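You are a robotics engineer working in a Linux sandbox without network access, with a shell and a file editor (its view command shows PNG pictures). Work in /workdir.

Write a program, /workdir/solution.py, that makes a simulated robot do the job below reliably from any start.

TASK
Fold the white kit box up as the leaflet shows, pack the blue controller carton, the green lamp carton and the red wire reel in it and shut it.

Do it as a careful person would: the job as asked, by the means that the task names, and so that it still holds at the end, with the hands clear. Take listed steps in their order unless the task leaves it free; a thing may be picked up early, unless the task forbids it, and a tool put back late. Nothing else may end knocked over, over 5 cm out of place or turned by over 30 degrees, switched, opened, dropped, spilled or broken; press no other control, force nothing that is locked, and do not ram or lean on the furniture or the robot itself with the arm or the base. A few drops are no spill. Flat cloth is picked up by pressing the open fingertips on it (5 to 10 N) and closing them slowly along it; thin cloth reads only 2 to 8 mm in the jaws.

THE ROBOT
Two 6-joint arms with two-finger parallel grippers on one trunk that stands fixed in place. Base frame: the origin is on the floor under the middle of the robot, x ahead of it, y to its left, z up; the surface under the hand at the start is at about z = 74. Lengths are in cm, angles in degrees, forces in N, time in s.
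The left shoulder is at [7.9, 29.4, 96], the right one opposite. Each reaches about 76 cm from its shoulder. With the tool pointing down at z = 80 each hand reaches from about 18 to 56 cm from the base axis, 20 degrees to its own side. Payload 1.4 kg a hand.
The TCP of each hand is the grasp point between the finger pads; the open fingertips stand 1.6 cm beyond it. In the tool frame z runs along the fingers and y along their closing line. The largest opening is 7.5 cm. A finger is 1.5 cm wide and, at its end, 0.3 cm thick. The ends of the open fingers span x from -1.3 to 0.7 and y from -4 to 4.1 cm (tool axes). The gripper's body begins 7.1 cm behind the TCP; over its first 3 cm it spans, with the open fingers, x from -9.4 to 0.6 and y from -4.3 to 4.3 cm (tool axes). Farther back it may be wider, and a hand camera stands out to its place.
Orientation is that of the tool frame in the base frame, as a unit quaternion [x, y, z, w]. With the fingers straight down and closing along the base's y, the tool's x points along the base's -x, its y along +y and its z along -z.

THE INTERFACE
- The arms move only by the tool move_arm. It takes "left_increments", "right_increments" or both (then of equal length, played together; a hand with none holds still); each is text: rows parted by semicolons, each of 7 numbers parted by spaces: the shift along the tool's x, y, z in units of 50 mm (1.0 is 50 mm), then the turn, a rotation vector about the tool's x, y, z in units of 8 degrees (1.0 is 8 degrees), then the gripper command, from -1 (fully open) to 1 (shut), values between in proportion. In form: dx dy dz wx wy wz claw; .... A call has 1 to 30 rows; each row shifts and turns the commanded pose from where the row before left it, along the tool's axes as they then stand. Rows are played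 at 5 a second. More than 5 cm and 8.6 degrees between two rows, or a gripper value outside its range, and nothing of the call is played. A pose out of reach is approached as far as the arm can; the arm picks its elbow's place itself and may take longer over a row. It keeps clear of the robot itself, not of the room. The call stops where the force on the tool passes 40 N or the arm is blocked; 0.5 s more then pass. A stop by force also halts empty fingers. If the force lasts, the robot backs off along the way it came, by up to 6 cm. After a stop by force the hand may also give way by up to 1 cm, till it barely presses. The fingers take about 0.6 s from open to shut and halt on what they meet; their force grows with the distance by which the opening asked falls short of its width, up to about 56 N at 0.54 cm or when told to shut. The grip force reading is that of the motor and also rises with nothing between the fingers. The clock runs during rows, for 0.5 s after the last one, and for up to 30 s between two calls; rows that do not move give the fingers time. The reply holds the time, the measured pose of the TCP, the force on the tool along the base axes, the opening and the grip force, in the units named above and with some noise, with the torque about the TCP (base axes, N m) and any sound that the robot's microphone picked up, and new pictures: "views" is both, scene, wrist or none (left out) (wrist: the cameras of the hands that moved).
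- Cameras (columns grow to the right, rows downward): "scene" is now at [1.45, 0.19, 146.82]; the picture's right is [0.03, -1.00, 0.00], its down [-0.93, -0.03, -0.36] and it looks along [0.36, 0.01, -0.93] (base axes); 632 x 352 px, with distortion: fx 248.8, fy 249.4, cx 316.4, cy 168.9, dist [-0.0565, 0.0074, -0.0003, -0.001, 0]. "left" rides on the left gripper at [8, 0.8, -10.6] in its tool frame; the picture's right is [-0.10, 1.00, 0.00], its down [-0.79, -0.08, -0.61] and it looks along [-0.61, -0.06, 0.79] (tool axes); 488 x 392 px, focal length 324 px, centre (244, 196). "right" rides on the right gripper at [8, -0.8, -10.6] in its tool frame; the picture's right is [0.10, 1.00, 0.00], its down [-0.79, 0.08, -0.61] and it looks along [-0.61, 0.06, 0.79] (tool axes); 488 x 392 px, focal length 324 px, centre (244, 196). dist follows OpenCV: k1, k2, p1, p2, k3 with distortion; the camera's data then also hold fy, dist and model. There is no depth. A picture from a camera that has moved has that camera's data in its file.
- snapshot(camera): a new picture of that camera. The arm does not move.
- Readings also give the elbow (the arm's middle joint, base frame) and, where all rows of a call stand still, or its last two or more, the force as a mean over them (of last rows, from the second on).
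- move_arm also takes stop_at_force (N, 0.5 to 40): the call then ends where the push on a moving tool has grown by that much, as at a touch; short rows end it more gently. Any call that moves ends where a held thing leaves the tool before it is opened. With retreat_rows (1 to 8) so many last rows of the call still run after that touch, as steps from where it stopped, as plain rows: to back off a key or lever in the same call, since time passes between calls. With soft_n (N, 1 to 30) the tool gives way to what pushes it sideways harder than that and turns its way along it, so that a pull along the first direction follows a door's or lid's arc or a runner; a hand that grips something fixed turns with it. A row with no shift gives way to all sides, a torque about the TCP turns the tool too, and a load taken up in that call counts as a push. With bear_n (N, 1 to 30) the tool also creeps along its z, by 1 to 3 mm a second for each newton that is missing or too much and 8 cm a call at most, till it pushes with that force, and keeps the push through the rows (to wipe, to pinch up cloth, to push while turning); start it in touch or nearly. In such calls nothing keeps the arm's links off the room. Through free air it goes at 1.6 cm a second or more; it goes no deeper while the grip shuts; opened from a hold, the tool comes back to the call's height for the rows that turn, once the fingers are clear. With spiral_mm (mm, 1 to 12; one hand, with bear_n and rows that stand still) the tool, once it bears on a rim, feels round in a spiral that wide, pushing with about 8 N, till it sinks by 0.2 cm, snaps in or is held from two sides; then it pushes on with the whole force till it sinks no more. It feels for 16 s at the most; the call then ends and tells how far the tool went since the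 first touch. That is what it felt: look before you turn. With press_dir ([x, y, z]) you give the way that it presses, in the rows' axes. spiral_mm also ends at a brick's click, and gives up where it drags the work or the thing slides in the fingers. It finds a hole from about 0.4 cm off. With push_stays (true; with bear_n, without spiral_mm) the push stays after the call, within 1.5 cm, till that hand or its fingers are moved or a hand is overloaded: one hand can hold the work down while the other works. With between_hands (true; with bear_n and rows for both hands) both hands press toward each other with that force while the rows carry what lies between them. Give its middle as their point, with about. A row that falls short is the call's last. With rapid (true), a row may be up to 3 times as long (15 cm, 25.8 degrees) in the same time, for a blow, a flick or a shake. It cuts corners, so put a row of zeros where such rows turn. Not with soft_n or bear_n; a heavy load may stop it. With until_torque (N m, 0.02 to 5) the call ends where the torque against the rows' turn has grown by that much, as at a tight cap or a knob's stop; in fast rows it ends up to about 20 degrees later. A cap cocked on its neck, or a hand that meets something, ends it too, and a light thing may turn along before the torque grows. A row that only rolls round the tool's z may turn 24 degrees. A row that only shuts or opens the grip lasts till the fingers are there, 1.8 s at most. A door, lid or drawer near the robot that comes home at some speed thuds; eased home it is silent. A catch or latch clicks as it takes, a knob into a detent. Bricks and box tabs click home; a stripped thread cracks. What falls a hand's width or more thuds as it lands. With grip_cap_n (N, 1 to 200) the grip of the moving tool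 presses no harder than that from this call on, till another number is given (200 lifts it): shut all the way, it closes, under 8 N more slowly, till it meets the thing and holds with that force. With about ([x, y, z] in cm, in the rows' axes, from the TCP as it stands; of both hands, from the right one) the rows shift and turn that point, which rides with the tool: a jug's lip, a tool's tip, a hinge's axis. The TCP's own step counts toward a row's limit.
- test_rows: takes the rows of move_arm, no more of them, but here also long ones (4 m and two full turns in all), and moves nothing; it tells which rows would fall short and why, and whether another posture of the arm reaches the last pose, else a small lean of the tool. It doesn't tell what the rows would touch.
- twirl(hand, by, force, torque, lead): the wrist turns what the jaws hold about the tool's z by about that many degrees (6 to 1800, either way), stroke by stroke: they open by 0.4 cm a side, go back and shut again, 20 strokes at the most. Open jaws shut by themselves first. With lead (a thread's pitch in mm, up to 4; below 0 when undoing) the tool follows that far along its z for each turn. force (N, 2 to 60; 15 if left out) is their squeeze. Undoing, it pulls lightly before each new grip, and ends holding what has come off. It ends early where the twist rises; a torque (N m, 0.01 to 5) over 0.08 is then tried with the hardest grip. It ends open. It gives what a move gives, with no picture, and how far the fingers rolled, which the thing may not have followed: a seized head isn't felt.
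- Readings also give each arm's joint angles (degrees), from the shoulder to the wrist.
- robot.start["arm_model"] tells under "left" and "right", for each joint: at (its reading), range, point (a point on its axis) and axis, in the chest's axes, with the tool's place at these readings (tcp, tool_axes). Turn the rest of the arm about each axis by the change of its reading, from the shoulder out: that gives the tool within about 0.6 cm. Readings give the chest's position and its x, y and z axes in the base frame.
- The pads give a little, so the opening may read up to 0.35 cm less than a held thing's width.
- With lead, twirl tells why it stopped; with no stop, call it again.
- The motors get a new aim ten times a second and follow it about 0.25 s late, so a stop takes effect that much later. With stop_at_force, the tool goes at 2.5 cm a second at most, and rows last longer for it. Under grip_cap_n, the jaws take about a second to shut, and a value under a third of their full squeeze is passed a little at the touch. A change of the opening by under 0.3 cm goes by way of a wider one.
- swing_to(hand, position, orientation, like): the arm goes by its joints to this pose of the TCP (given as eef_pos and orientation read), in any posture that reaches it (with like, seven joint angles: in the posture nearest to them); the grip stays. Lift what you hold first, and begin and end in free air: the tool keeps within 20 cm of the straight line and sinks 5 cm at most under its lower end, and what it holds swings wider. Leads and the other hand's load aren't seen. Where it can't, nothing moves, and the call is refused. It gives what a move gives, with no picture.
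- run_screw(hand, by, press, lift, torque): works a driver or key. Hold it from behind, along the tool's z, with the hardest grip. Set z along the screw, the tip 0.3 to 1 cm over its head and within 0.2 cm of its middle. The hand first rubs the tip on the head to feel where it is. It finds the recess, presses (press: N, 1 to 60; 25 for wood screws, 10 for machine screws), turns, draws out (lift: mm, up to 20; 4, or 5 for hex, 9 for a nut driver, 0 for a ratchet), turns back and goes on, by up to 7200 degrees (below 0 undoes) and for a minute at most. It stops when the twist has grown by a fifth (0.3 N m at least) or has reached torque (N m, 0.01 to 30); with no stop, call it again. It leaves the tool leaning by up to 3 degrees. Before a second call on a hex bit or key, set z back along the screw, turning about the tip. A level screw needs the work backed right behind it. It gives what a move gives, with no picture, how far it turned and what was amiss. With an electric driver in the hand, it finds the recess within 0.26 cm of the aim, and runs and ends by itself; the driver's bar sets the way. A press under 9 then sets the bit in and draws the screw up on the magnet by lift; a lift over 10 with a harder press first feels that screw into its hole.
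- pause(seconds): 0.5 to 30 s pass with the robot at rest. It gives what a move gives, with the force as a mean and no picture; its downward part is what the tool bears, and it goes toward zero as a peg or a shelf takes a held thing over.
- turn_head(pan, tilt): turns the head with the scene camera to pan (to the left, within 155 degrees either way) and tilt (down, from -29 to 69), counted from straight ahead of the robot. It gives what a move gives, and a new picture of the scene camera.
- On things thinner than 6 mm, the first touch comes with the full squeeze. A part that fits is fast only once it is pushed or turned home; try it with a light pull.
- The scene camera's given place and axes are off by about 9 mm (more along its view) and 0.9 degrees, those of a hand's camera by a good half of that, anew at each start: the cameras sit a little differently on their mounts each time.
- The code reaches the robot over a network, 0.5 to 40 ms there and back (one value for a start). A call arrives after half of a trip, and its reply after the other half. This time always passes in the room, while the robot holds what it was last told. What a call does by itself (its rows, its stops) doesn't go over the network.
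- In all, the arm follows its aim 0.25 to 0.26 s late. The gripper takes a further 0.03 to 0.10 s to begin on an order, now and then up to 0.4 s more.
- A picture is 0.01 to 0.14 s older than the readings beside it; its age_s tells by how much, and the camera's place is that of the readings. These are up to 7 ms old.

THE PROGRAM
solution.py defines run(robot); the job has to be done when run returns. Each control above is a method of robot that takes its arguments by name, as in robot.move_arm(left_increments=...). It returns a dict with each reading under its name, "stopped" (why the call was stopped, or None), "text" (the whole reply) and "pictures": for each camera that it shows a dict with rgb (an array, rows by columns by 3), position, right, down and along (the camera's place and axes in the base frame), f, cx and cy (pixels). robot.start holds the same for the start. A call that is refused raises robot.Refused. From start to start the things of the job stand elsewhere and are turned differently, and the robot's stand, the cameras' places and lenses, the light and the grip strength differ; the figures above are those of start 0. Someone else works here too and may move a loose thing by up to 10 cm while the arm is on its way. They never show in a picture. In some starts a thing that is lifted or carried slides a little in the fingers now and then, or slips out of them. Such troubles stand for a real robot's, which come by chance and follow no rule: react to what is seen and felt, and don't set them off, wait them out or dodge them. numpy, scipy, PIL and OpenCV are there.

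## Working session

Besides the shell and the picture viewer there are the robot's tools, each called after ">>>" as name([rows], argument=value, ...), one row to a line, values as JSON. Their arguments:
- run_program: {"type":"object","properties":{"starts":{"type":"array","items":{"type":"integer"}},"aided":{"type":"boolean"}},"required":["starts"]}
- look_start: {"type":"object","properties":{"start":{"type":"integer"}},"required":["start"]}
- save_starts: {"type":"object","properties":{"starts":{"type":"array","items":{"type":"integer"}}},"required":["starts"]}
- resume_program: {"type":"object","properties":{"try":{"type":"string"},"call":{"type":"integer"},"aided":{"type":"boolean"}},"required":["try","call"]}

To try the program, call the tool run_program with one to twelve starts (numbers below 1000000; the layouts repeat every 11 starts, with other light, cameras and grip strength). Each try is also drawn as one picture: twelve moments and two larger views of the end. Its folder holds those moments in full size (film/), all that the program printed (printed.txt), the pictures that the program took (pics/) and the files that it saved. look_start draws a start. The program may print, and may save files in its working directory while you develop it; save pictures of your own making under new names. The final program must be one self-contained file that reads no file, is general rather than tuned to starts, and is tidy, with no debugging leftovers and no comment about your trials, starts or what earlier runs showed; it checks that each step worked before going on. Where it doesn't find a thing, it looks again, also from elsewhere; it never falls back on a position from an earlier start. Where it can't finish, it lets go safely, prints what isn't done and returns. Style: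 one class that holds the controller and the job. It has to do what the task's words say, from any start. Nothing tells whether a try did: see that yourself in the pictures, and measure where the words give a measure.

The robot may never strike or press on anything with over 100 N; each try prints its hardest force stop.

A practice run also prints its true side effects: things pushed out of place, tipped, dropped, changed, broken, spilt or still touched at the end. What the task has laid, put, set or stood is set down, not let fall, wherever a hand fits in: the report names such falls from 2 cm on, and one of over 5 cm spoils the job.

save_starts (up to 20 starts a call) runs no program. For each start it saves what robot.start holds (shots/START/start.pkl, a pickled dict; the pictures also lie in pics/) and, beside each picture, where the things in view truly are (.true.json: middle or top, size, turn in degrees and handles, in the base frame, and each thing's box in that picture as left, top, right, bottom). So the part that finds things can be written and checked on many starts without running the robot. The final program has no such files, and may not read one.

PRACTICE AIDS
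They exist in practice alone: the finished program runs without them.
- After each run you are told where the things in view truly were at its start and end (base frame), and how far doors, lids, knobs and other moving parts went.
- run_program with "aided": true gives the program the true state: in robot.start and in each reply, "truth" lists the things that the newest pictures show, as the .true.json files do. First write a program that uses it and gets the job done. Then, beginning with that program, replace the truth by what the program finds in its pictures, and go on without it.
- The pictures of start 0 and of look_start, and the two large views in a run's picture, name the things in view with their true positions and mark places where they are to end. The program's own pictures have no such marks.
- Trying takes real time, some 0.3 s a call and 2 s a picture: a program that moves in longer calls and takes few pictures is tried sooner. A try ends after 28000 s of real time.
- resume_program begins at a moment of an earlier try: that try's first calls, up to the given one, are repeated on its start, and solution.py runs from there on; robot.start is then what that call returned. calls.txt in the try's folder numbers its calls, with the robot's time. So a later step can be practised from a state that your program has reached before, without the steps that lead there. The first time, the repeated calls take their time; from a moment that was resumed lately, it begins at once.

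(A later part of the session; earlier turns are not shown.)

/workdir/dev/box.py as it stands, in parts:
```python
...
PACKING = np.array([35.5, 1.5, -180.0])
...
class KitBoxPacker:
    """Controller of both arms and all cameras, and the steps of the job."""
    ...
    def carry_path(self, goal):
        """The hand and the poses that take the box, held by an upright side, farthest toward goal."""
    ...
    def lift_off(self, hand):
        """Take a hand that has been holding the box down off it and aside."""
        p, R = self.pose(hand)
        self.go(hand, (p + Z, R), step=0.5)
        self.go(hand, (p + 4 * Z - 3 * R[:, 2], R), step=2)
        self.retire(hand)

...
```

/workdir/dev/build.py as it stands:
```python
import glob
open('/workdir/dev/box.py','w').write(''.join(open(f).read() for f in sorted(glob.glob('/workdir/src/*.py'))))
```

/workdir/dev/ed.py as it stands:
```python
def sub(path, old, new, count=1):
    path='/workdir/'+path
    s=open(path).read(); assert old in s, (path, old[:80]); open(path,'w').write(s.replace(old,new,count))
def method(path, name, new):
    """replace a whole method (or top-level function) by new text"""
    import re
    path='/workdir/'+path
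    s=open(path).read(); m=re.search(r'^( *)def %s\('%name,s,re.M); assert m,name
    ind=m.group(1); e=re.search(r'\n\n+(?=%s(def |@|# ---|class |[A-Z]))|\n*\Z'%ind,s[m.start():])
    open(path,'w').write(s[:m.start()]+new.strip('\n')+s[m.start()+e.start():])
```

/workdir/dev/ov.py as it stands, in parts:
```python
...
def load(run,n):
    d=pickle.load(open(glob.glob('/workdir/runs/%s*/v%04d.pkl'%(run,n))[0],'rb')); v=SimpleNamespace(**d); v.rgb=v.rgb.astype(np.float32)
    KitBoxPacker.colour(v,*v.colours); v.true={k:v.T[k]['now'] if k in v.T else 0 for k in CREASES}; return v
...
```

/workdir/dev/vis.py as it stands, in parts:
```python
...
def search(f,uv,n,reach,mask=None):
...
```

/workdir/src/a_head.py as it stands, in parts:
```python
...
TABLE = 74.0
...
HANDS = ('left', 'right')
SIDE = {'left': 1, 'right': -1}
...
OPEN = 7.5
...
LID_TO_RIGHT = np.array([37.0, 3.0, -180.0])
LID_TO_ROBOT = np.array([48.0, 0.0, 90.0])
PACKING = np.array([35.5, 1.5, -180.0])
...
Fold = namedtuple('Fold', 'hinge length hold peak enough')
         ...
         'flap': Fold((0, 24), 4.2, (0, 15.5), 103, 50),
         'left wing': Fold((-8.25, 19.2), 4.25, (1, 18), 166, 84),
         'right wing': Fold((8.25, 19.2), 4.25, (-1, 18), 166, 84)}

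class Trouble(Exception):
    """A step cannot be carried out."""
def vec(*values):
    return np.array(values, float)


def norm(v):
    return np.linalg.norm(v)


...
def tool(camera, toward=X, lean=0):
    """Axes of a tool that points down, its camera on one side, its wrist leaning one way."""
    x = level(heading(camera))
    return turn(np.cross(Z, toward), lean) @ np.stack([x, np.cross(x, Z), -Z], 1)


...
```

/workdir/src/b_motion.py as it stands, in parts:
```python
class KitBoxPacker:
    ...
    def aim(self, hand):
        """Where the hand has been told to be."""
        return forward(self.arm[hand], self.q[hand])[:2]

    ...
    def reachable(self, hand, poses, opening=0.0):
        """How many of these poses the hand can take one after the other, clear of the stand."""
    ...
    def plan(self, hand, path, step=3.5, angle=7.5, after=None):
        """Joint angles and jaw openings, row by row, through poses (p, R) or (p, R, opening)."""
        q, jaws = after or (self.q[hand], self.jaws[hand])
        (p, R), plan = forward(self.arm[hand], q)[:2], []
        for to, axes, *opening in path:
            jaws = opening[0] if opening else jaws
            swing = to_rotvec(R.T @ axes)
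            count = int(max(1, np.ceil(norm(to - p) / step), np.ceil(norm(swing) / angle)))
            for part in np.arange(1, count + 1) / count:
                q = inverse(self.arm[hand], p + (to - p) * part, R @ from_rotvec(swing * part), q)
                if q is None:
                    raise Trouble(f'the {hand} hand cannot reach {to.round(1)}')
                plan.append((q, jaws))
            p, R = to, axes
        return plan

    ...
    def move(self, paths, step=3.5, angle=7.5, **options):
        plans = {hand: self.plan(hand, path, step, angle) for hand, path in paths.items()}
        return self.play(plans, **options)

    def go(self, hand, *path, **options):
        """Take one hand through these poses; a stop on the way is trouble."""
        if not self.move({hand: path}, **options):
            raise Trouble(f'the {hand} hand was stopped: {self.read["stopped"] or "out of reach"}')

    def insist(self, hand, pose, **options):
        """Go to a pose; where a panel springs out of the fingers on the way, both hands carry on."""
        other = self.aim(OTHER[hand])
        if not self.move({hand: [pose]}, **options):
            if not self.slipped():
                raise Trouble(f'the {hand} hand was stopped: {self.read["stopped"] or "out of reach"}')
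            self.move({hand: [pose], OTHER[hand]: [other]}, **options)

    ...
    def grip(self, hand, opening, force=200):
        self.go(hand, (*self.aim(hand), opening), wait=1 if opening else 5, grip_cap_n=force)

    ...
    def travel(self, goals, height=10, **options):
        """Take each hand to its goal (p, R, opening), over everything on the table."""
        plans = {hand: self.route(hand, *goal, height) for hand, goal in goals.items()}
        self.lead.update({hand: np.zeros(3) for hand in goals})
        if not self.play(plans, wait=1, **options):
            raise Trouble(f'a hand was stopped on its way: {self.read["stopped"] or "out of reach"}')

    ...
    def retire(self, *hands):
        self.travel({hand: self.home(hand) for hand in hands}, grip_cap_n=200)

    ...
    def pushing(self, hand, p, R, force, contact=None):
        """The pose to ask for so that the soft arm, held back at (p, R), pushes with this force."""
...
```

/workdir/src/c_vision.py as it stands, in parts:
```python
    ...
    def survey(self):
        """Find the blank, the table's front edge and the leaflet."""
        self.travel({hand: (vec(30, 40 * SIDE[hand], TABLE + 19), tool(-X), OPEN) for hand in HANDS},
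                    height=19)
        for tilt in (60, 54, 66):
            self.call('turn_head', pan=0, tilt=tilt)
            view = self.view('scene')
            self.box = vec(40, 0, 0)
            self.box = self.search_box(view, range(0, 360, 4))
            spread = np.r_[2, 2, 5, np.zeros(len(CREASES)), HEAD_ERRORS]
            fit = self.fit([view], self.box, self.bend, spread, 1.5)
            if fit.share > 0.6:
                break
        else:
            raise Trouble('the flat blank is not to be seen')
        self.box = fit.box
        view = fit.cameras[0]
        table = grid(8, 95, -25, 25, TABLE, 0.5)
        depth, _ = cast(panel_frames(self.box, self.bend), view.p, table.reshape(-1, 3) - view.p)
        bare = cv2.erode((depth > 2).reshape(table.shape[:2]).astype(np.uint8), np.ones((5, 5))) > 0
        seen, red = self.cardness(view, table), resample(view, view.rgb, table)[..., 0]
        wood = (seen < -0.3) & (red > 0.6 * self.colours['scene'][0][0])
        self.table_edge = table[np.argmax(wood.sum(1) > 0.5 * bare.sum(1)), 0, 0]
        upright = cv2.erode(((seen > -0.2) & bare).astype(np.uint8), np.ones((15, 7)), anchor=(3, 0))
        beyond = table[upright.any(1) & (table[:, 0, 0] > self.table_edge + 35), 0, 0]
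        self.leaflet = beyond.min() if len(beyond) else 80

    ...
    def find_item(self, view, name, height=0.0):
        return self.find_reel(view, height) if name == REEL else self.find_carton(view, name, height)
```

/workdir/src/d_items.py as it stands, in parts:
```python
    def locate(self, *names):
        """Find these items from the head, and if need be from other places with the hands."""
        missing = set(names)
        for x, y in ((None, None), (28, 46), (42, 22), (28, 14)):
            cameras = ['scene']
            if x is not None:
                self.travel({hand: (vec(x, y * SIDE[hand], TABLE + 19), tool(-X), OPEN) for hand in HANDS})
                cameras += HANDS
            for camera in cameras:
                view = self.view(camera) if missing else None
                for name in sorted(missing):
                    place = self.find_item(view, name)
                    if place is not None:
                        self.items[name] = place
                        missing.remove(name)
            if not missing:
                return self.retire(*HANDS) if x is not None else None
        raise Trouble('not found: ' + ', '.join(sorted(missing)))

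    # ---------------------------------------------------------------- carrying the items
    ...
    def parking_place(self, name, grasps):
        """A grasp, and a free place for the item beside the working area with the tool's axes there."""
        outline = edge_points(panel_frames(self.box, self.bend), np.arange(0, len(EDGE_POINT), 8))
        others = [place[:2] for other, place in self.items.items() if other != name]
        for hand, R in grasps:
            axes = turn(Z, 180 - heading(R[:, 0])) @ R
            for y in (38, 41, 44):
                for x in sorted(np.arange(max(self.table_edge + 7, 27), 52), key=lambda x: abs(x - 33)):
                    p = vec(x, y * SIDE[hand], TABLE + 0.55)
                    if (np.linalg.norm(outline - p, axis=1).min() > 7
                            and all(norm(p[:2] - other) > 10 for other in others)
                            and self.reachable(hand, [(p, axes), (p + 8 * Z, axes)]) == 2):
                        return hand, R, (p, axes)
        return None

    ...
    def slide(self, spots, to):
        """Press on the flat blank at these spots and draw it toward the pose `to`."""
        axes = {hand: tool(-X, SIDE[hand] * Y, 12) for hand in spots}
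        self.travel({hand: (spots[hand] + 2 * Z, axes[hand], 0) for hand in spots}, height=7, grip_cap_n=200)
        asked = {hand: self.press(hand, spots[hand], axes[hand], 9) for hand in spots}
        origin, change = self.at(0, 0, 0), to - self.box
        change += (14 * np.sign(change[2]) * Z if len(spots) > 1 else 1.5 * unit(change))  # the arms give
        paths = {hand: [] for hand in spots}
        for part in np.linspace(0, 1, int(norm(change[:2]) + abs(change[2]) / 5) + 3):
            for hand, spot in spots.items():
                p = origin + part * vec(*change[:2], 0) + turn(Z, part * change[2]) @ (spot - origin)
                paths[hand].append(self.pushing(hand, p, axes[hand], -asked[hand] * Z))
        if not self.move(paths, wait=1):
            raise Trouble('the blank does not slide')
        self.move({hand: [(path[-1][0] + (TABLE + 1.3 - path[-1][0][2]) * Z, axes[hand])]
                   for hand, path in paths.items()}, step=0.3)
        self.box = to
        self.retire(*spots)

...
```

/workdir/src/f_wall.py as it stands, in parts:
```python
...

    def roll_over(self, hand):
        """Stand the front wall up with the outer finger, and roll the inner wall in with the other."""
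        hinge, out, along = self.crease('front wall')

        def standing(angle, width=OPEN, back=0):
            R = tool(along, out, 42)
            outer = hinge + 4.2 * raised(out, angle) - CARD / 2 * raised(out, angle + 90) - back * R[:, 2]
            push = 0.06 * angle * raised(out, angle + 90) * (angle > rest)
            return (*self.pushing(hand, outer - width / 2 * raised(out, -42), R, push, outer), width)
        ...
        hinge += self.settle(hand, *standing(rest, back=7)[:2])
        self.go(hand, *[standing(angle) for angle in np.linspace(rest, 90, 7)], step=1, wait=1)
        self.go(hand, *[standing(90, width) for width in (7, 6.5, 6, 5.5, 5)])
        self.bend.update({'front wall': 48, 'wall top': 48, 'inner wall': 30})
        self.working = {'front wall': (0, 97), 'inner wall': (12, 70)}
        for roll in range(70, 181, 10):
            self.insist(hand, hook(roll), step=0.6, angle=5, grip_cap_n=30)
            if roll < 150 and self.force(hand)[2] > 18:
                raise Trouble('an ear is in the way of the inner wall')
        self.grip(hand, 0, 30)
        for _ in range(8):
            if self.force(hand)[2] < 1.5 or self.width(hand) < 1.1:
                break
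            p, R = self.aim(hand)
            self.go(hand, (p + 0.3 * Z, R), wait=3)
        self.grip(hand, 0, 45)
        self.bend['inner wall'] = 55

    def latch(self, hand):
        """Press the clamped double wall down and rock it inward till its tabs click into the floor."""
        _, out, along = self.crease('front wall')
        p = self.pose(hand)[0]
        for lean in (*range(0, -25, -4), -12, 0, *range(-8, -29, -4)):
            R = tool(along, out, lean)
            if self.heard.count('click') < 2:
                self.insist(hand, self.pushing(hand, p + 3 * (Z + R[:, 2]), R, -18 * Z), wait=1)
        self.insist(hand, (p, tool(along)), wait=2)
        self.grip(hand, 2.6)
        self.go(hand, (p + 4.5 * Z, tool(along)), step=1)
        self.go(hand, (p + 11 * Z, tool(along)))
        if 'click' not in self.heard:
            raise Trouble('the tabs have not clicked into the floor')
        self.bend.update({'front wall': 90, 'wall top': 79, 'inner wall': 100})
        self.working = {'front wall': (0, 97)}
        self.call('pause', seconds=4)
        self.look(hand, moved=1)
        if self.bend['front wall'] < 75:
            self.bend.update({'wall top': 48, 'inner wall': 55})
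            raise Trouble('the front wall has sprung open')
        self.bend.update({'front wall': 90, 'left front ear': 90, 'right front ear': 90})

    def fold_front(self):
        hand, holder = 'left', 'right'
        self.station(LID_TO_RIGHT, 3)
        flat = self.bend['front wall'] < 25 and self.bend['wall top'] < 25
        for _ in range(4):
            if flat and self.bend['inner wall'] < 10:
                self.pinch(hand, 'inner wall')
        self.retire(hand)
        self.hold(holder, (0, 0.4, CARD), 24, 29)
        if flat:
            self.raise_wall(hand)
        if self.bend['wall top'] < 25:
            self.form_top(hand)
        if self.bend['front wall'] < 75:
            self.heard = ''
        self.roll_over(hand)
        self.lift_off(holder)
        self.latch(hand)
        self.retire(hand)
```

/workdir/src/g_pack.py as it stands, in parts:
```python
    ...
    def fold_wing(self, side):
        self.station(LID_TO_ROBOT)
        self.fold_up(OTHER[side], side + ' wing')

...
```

View /workdir/tmp/a.png

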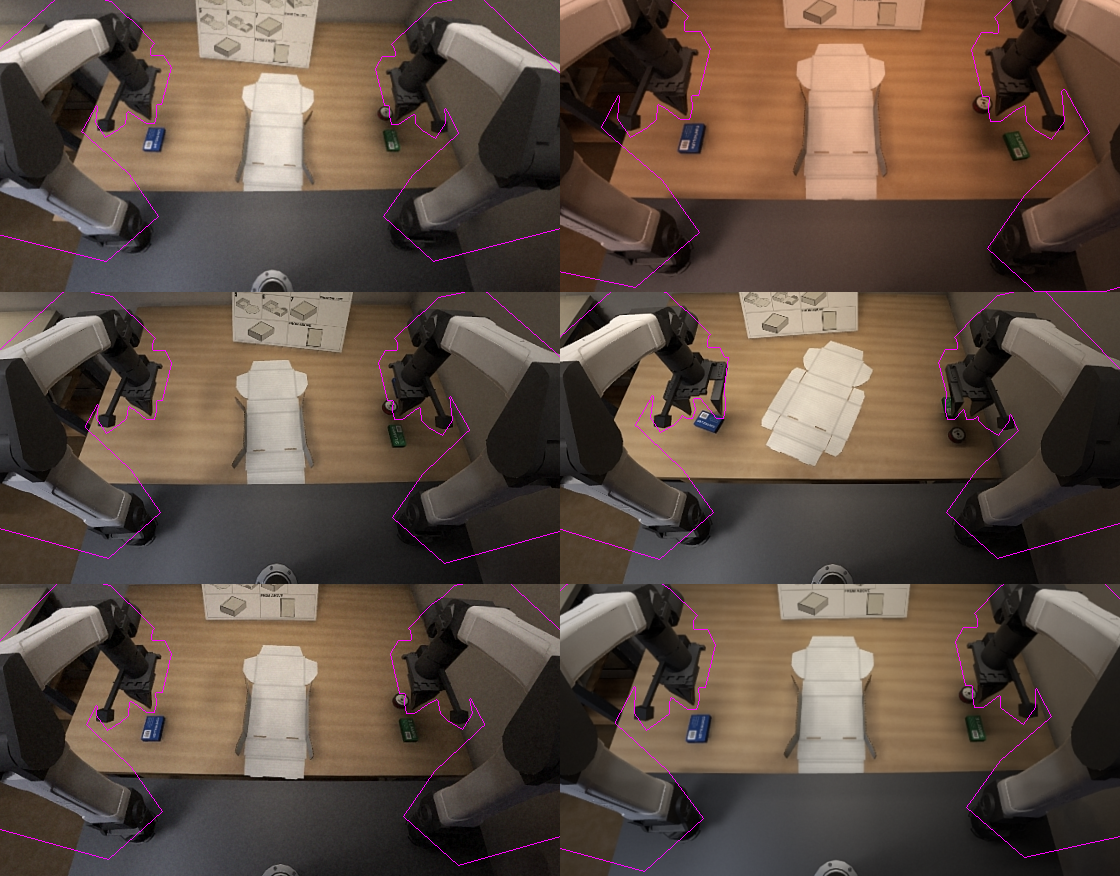

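```bash
cd /workdir; cat > /tmp/e1.py <<'E'
import sys; sys.path.insert(0,'/workdir/dev')
from ed import *
method('src/d_items.py','locate','''
    def locate(self, *names):
        """Find these items with the head and the hands, if need be from other places."""
        missing = set(names)
        for station in (None, (26, 39), (42, 22), (28, 14), (40, 36)):
            if station:
                self.travel({hand: (vec(station[0], station[1] * SIDE[hand], TABLE + 19), tool(-X), OPEN)
                             for hand in HANDS})
            for camera in ('scene', 'right', 'left'):
                view = self.view(camera) if missing else None
                for name in sorted(missing):
                    place = self.find_item(view, name)
                    if place is not None:
                        self.items[name] = place
                        missing.remove(name)
            if not missing:
                return self.retire(*HANDS) if station else None
        raise Trouble('not found: ' + ', '.join(sorted(missing)))
''')
sub('src/d_items.py','''            for y in (38, 41, 44):
                for x in sorted(np.arange(max(self.table_edge + 7, 27), 52), key=lambda x: abs(x - 33)):
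                    p = vec(x, y * SIDE[hand], TABLE + 0.55)
                    if (np.linalg.norm(outline - p, axis=1).min() > 7
                            and all(norm(p[:2] - other) > 10 for other in others)
                            and self.reachable(hand, [(p, axes), (p + 8 * Z, axes)]) == 2):
                        return hand, R, (p, axes)
''','''            for y, x in product((38, 40.5), np.arange(max(self.table_edge + 7, 29), 52)):
                p = vec(x, y * SIDE[hand], TABLE + 0.55)
                if (np.linalg.norm(outline - p, axis=1).min() > 7
                        and all(norm(p[:2] - other) > 9.2 for other in others)
                        and self.reachable(hand, [(p, axes), (p + 10.5 * Z, axes)]) == 2):
                    return hand, R, (p, axes)
''')
sub('src/d_items.py','''        if not self.move(paths, wait=1):
            raise Trouble('the blank does not slide')
        self.move({hand: [(path[-1][0] + (TABLE + 1.3 - path[-1][0][2]) * Z, axes[hand])]
                   for hand, path in paths.items()}, step=0.3)
''','''        self.move(paths, wait=1)
        self.move({hand: [(vec(*self.aim(hand)[0][:2], TABLE + 1.3), axes[hand])] for hand in spots}, step=0.3)
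''')
sub('src/c_vision.py','vec(30, 40 * SIDE[hand], TABLE + 19)','vec(30, 38 * SIDE[hand], TABLE + 19)')
sub('src/b_motion.py','''            jaws = opening[0] if opening else jaws
''','''            if opening and abs(opening[0] - jaws) > 0.33:  # a smaller change would go by a wider opening
                jaws = opening[0]
''')
sub('src/f_wall.py','def roll_over(self, hand):','def roll_over(self, hand, holder):')
sub('src/f_wall.py','''                raise Trouble('an ear is in the way of the inner wall')
''','''                raise Trouble('an ear is in the way of the inner wall')
            if roll == 130:
                self.lift_off(holder)
''')
sub('src/f_wall.py','''        self.roll_over(hand)
        self.lift_off(holder)
''','''        self.roll_over(hand, holder)
''')
sub('src/f_wall.py','''        for lean in (*range(0, -25, -4), -12, 0, *range(-8, -29, -4)):
            R = tool(along, out, lean)
            if self.heard.count('click') < 2:
                self.insist(hand, self.pushing(hand, p + 3 * (Z + R[:, 2]), R, -18 * Z), wait=1)
        self.insist(hand, (p, tool(along)), wait=2)
        self.grip(hand, 2.6)
        self.go(hand, (p + 4.5 * Z, tool(along)), step=1)
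''','''        for lean in (*range(0, -25, -4), -12, 0, *range(-8, -29, -4)):
            R = tool(along, out, lean)
            if self.heard.count('click') < 2:
                self.move({hand: [self.pushing(hand, p + 3 * (Z + R[:, 2]), R, -18 * Z)]}, wait=1)
        self.move({hand: [(p, tool(along))]}, wait=2)
        self.grip(hand, OPEN)
        self.go(hand, (p + 4.5 * Z, tool(along)), step=1)
''')
sub('src/a_head.py','np.array([48.0, 0.0, 90.0])','np.array([49.3, 0.0, 90.0])')
sub('src/a_head.py','Fold((-8.25, 19.2)','Fold((-8.25, 18.7)')
sub('src/a_head.py','Fold((8.25, 19.2)','Fold((8.25, 18.7)')
sub('src/g_pack.py','self.station(LID_TO_ROBOT)','self.station(LID_TO_ROBOT, 1.4)')
E
python3 /tmp/e1.py; python3 dev/build.py; grep -n "wing" src/a_head.py; grep -B1 -A3 -h "MARK 7" runs/07[0-2]*/log.txt | grep -E "look" | cut -c1-90; echo; for d in runs/07[0-2]*; do awk '/MARK 7/{f=1} /MARK 8/{f=0} f&&/ look /{print $1,$2,$3,$4,$5,$6,$7,$8,$9,$10,$11,$12,$13,$14}' $d/log.txt | head -7 | cut -c1-75 | sed "s/^/$(basename $d) /"; done | head -60
```

```text
56:         'left wing': Fold((-8.25, 18.7), 4.25, (1, 18), 166, 84),
57:         'right wing': Fold((8.25, 18.7), 4.25, (-1, 18), 166, 84)}
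239:        'wing': ('lid', 8.25 * X, X, [(8.25, 12.3), (9.1, 12.5), (9.9, 13.07), (10.9, 14.2),
621 look  0.69 box [  37.8    2.1 -179.1] err [-0.6 -0.2 -0.1] FW=88 WT=79 IW=100 FL=65(61
609 look  0.76 box [  36.8    2.6 -178.7] err [-1.6  1.   1.3] FW=89 WT=79(75) IW=100(104)
610 look  0.85 box [  37.5    1.1 -178.5] err [-0.1 -0.2  0.5] FW=88 WT=80(76) IW=100(103)
616 look  0.93 box [  36.9    2.5 -179.7] err [ 0.1 -0.3 -0.7] FW=89 WT=80(76) IW=100 FL=6
606 look  0.89 box [  36.9    1.8 -178.8] err [-0.2 -0.1  0.2] FW=87 WT=80(77) IW=100 FL=6
621 look  0.86 box [  36.9    1.9 -178.8] err [1.6 0.3 0.2] FW=89 WT=79(74) IW=100(104) FL
630 look  0.77 box [  36.7    1.9 -178.4] err [-0.5 -0.2  0.6] FW=87(90) WT=79 IW=100 FL=6
598 look  0.69 box [  38.3    0.9 -176.9] err [-0.4 -0.6  0.1] FW=87(90) WT=79(76) IW=100(

070_start0 621 look 0.69 box [ 37.8 2.1 -179.1] err [-0.6 -0.2 -0.1] FW=88 WT=79
070_start0 626 look r 0.61 box [ 38. 2.1 -179.5] err [-0.4 -0.2 -0.5] FW=87
070_start0 634 look 0.62 box [ 48.1 0.2 -268. ] err [-0.7 -0.1 -0. ]
070_start0 638 look l 0.59 box [ 48.1 0.2 -267.8] err [-0.7 -0.1 0.2] FW=87
070_start0 663 look l 0.63 box [ 48.4 0. -267. ] err [-0.7 -0.1 0.
070_start0 668 look r 0.67 box [ 48.4 0. -267.1] err [-0.7 -0.1 -0.1] FW=87
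070_start0 694 look l 0.68 box [ 48.4 0.1 -267.1] err [-0.7 -0.1 -0.1] FW=88
071_start1 609 look 0.76 box [ 36.8 2.6 -178.7] err [-1.6 1. 1.3] FW=89 WT=79(75)
071_start1 617 look r 0.71 box [ 37. 2.6 -179. ] err [-1.4 1. 1.
071_start1 625 look 0.65 box [ 47.3 -0.3 -267.7] err [-1.5 1.2 1.3] FW=88 WT=79(75)
071_start1 629 look l 0.65 box [ 47.3 -0.3 -267.7] err [-1.5 1.2 1.3] FW=88
071_start1 653 look l 0.65 box [ 47.5 -0.4 -267. ] err [-1.4 1.2 1.
071_start1 658 look r 0.74 box [ 47.5 -0.6 -267.4] err [-1.4 1. 0.6] FW=89
071_start1 683 look l 0.73 box [ 47.4 -0.5 -267. ] err [-1.4 1.1 1.
071_start10 610 look 0.85 box [ 37.5 1.1 -178.5] err [-0.1 -0.2 0.5] FW=88 WT=80(76)
071_start10 618 look r 0.80 box [ 37.5 1.2 -178.7] err [-0.1 -0.1 0.3] FW=89
071_start10 626 look 0.74 box [ 48.1 -0.1 -269.6] err [-0.2 0. 0.4] FW=89 WT=80(76)
071_start10 630 look l 0.71 box [ 48.1 -0. -269.5] err [-0.2 0.1 0.5] FW=89
071_start10 653 look l 0.68 box [ 48.4 -0.4 -268.6] err [-0.2 0.1 0.4] FW=89
071_start10 658 look r 0.71 box [ 48.4 -0.5 -268.9] err [-0.2 0. 0.1] FW=88
071_start10 684 look l 0.73 box [ 48.4 -0.4 -268.7] err [-0.2 0.1 0.3] FW=89
071_start7 616 look 0.93 box [ 36.9 2.5 -179.7] err [ 0.1 -0.3 -0.7] FW=89
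071_start7 621 look r 0.78 box [ 36.9 2.5 -179.8] err [ 0.1 -0.3 -0.8]
071_start7 629 look 0.79 box [ 47.8 0.1 -267.7] err [ 0. -0.4 -0.7] FW=89
071_start7 633 look l 0.76 box [ 47.8 0.2 -267.4] err [ 0. -0.3 -0.4]
071_start7 655 look l 0.76 box [ 48. -0. -266.6] err [-0.1 -0.3 -0.6] FW=88
071_start7 660 look r 0.73 box [ 48. -0.2 -266.9] err [-0.1 -0.5 -0.9] FW=88
071_start7 685 look l 0.77 box [ 48.1 0. -266.7] err [-0. -0.4 -0.7] FW=88
071_start9 606 look 0.89 box [ 36.9 1.8 -178.8] err [-0.2 -0.1 0.2] FW=87 WT=80(77)
071_start9 611 look r 0.72 box [ 36.8 1.9 -178.8] err [-0.3 -0. 0.2] FW=88
071_start9 619 look 0.70 box [ 47.7 -0.1 -268.2] err [-0.3 0.1 -0.2] FW=88 WT=80(77)
071_start9 623 look l 0.69 box [ 47.7 -0.1 -268. ] err [-0.3 0.1 -0.
071_start9 646 look l 0.69 box [ 48. -0.4 -267.3] err [-0.4 0.1 -0.3] FW=88
071_start9 651 look r 0.68 box [ 48. -0.5 -267.5] err [-0.4 0. -0.5] FW=88
071_start9 677 look l 0.73 box [ 48. -0.3 -267.4] err [-0.3 0.1 0.6] FW=89
072_start13 621 look 0.86 box [ 36.9 1.9 -178.8] err [1.6 0.3 0.2] FW=89 WT=79(74)
072_start13 629 look r 0.68 box [ 36.9 1.9 -178.9] err [1.6 0.3 0.1] FW=89
072_start13 637 look 0.69 box [ 47.4 0. -268.4] err [ 1.6 0.3 -0.4] FW=89
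072_start13 641 look l 0.68 box [ 47.3 0.1 -268.2] err [ 1.5 0.4 -0.2]
072_start13 665 look l 0.69 box [ 47.6 0.1 -267.6] err [1.5 0.5 0.4] FW=89
072_start13 670 look r 0.73 box [ 47.6 -0. -267.8] err [1.5 0.4 0.2] FW=89
072_start13 683 look 0.71 box [ 47.6 0.3 -267.7] err [1.6 0.4 0.3] FW=89 WT=80(74)
072_start19 630 look 0.77 box [ 36.7 1.9 -178.4] err [-0.5 -0.2 0.6] FW=87(90) WT=79
072_start19 638 look r 0.64 box [ 36.8 2. -178.7] err [-0.4 -0.1 0.3] FW=88
072_start19 646 look 0.71 box [ 47.3 0.3 -267.7] err [-0.6 0.1 0.3] FW=88 WT=80(77)
072_start19 650 look l 0.67 box [ 47.3 0.4 -267.5] err [-0.6 0.2 0.5] FW=87
072_start19 673 look l 0.64 box [ 47.5 0.3 -266.3] err [-0.6 0.2 0.7] FW=87
072_start19 678 look r 0.71 box [ 47.5 0.2 -266.5] err [-0.6 0.1 0.5] FW=88
072_start19 705 look l 0.74 box [ 47.4 0.2 -266.4] err [-0.6 0.1 0.6] FW=88
072_start3 598 look 0.69 box [ 38.3 0.9 -176.9] err [-0.4 -0.6 0.1] FW=87(90) WT=79(76
072_start3 606 look r 0.60 box [ 38.3 1. -177.1] err [-0.4 -0.5 -0.1] FW=87
072_start3 614 look 0.63 box [ 47.7 -0.4 -268.2] err [-0.5 -0.5 -0.2] FW=88 WT=80(76)
072_start3 618 look l 0.59 box [ 47.7 -0.4 -268.1] err [-0.5 -0.5 -0.1] FW=87
072_start3 640 look l 0.57 box [ 48. -0.7 -267.3] err [-0.5 -0.6 -0.3] FW=88
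072_start3 645 look r 0.70 box [ 48. -0.7 -267.4] err [-0.5 -0.6 -0.4] FW=88
072_start3 670 look l 0.68 box [ 48. -0.7 -267.4] err [-0.5 -0.6 -0.4] FW=88
```

```bash
cd /workdir; cat > /tmp/c.py <<'E'
import sys,glob,pickle,re; sys.path.insert(0,'/workdir/dev')
from box import *
np.set_printoptions(precision=1,suppress=True)
for d in sorted(glob.glob('runs/07[0-2]_*')):
    m=re.search(r'^(\d+) MARK 7',open(d+'/log.txt').read(),re.M)
    if not m: continue
    s=KitBoxPacker.__new__(KitBoxPacker); s.__dict__.update(pickle.load(open(d+'/ck%04d.pkl'%int(m.group(1)),'rb')))
    out=[]
    for x in (49.3,50.3):
        h,path,end=s.carry_path(vec(x,0,90)); out.append((h,len(path),end,round(np.degrees(np.arccos(-path[0][1][2,2])))))
    s.box=vec(48.6,0,92); h,path,end=s.carry_path(vec(49.6,0,90)); out.append((h,len(path)))
    s.box=vec(49.8,0,92); h,path,end=s.carry_path(PACKING); out.append((h,len(path)))
    print(d,out,s.leaflet)
E
python3 /tmp/c.py
```

```text
runs/070_start0 [('right', 11, array([  49.3,    0. , -270. ]), 15), ('right', 11, array([  50.3,    0. , -270. ]), 15), ('left', 11), ('right', 11)] 76.5
runs/071_start1 [('right', 11, array([  49.3,    0. , -270. ]), 15), ('right', 11, array([  50.3,    0. , -270. ]), 15), ('left', 11), ('right', 11)] 63.0
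runs/071_start10 [('right', 11, array([  49.3,    0. , -270. ]), 15), ('right', 11, array([  50.3,    0. , -270. ]), 15), ('left', 11), ('right', 11)] 71.0
runs/071_start7 [('right', 11, array([  49.3,    0. , -270. ]), 15), ('right', 11, array([  50.3,    0. , -270. ]), 15), ('left', 11), ('right', 11)] 76.0
runs/071_start9 [('right', 11, array([  49.3,    0. , -270. ]), 15), ('right', 11, array([  50.3,    0. , -270. ]), 15), ('left', 11), ('right', 11)] 76.0
runs/072_start13 [('right', 11, array([  49.3,    0. , -270. ]), 15), ('right', 11, array([  50.3,    0. , -270. ]), 15), ('left', 11), ('right', 11)] 73.0
runs/072_start19 [('right', 11, array([  49.3,    0. , -270. ]), 15), ('right', 11, array([  50.3,    0. , -270. ]), 15), ('left', 11), ('right', 11)] 67.0
runs/072_start3 [('right', 11, array([  49.3,    0. , -270. ]), 15), ('right', 11, array([  50.3,    0. , -270. ]), 15), ('left', 11), ('right', 11)] 77.5
```

```bash
cd /workdir; sed -i 's/np.array(\[49.3, 0.0, 90.0\])/np.array([50.0, 0.0, 90.0])/' src/a_head.py; python3 dev/build.py; cat solution.py; nproc
```

```text
import sys; sys.path.insert(0,'/workdir/dev')
from harness import *
def run(robot):
    s=Dev(robot); s.verbose=True; s.watch=list(SH); s.work()
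2
```

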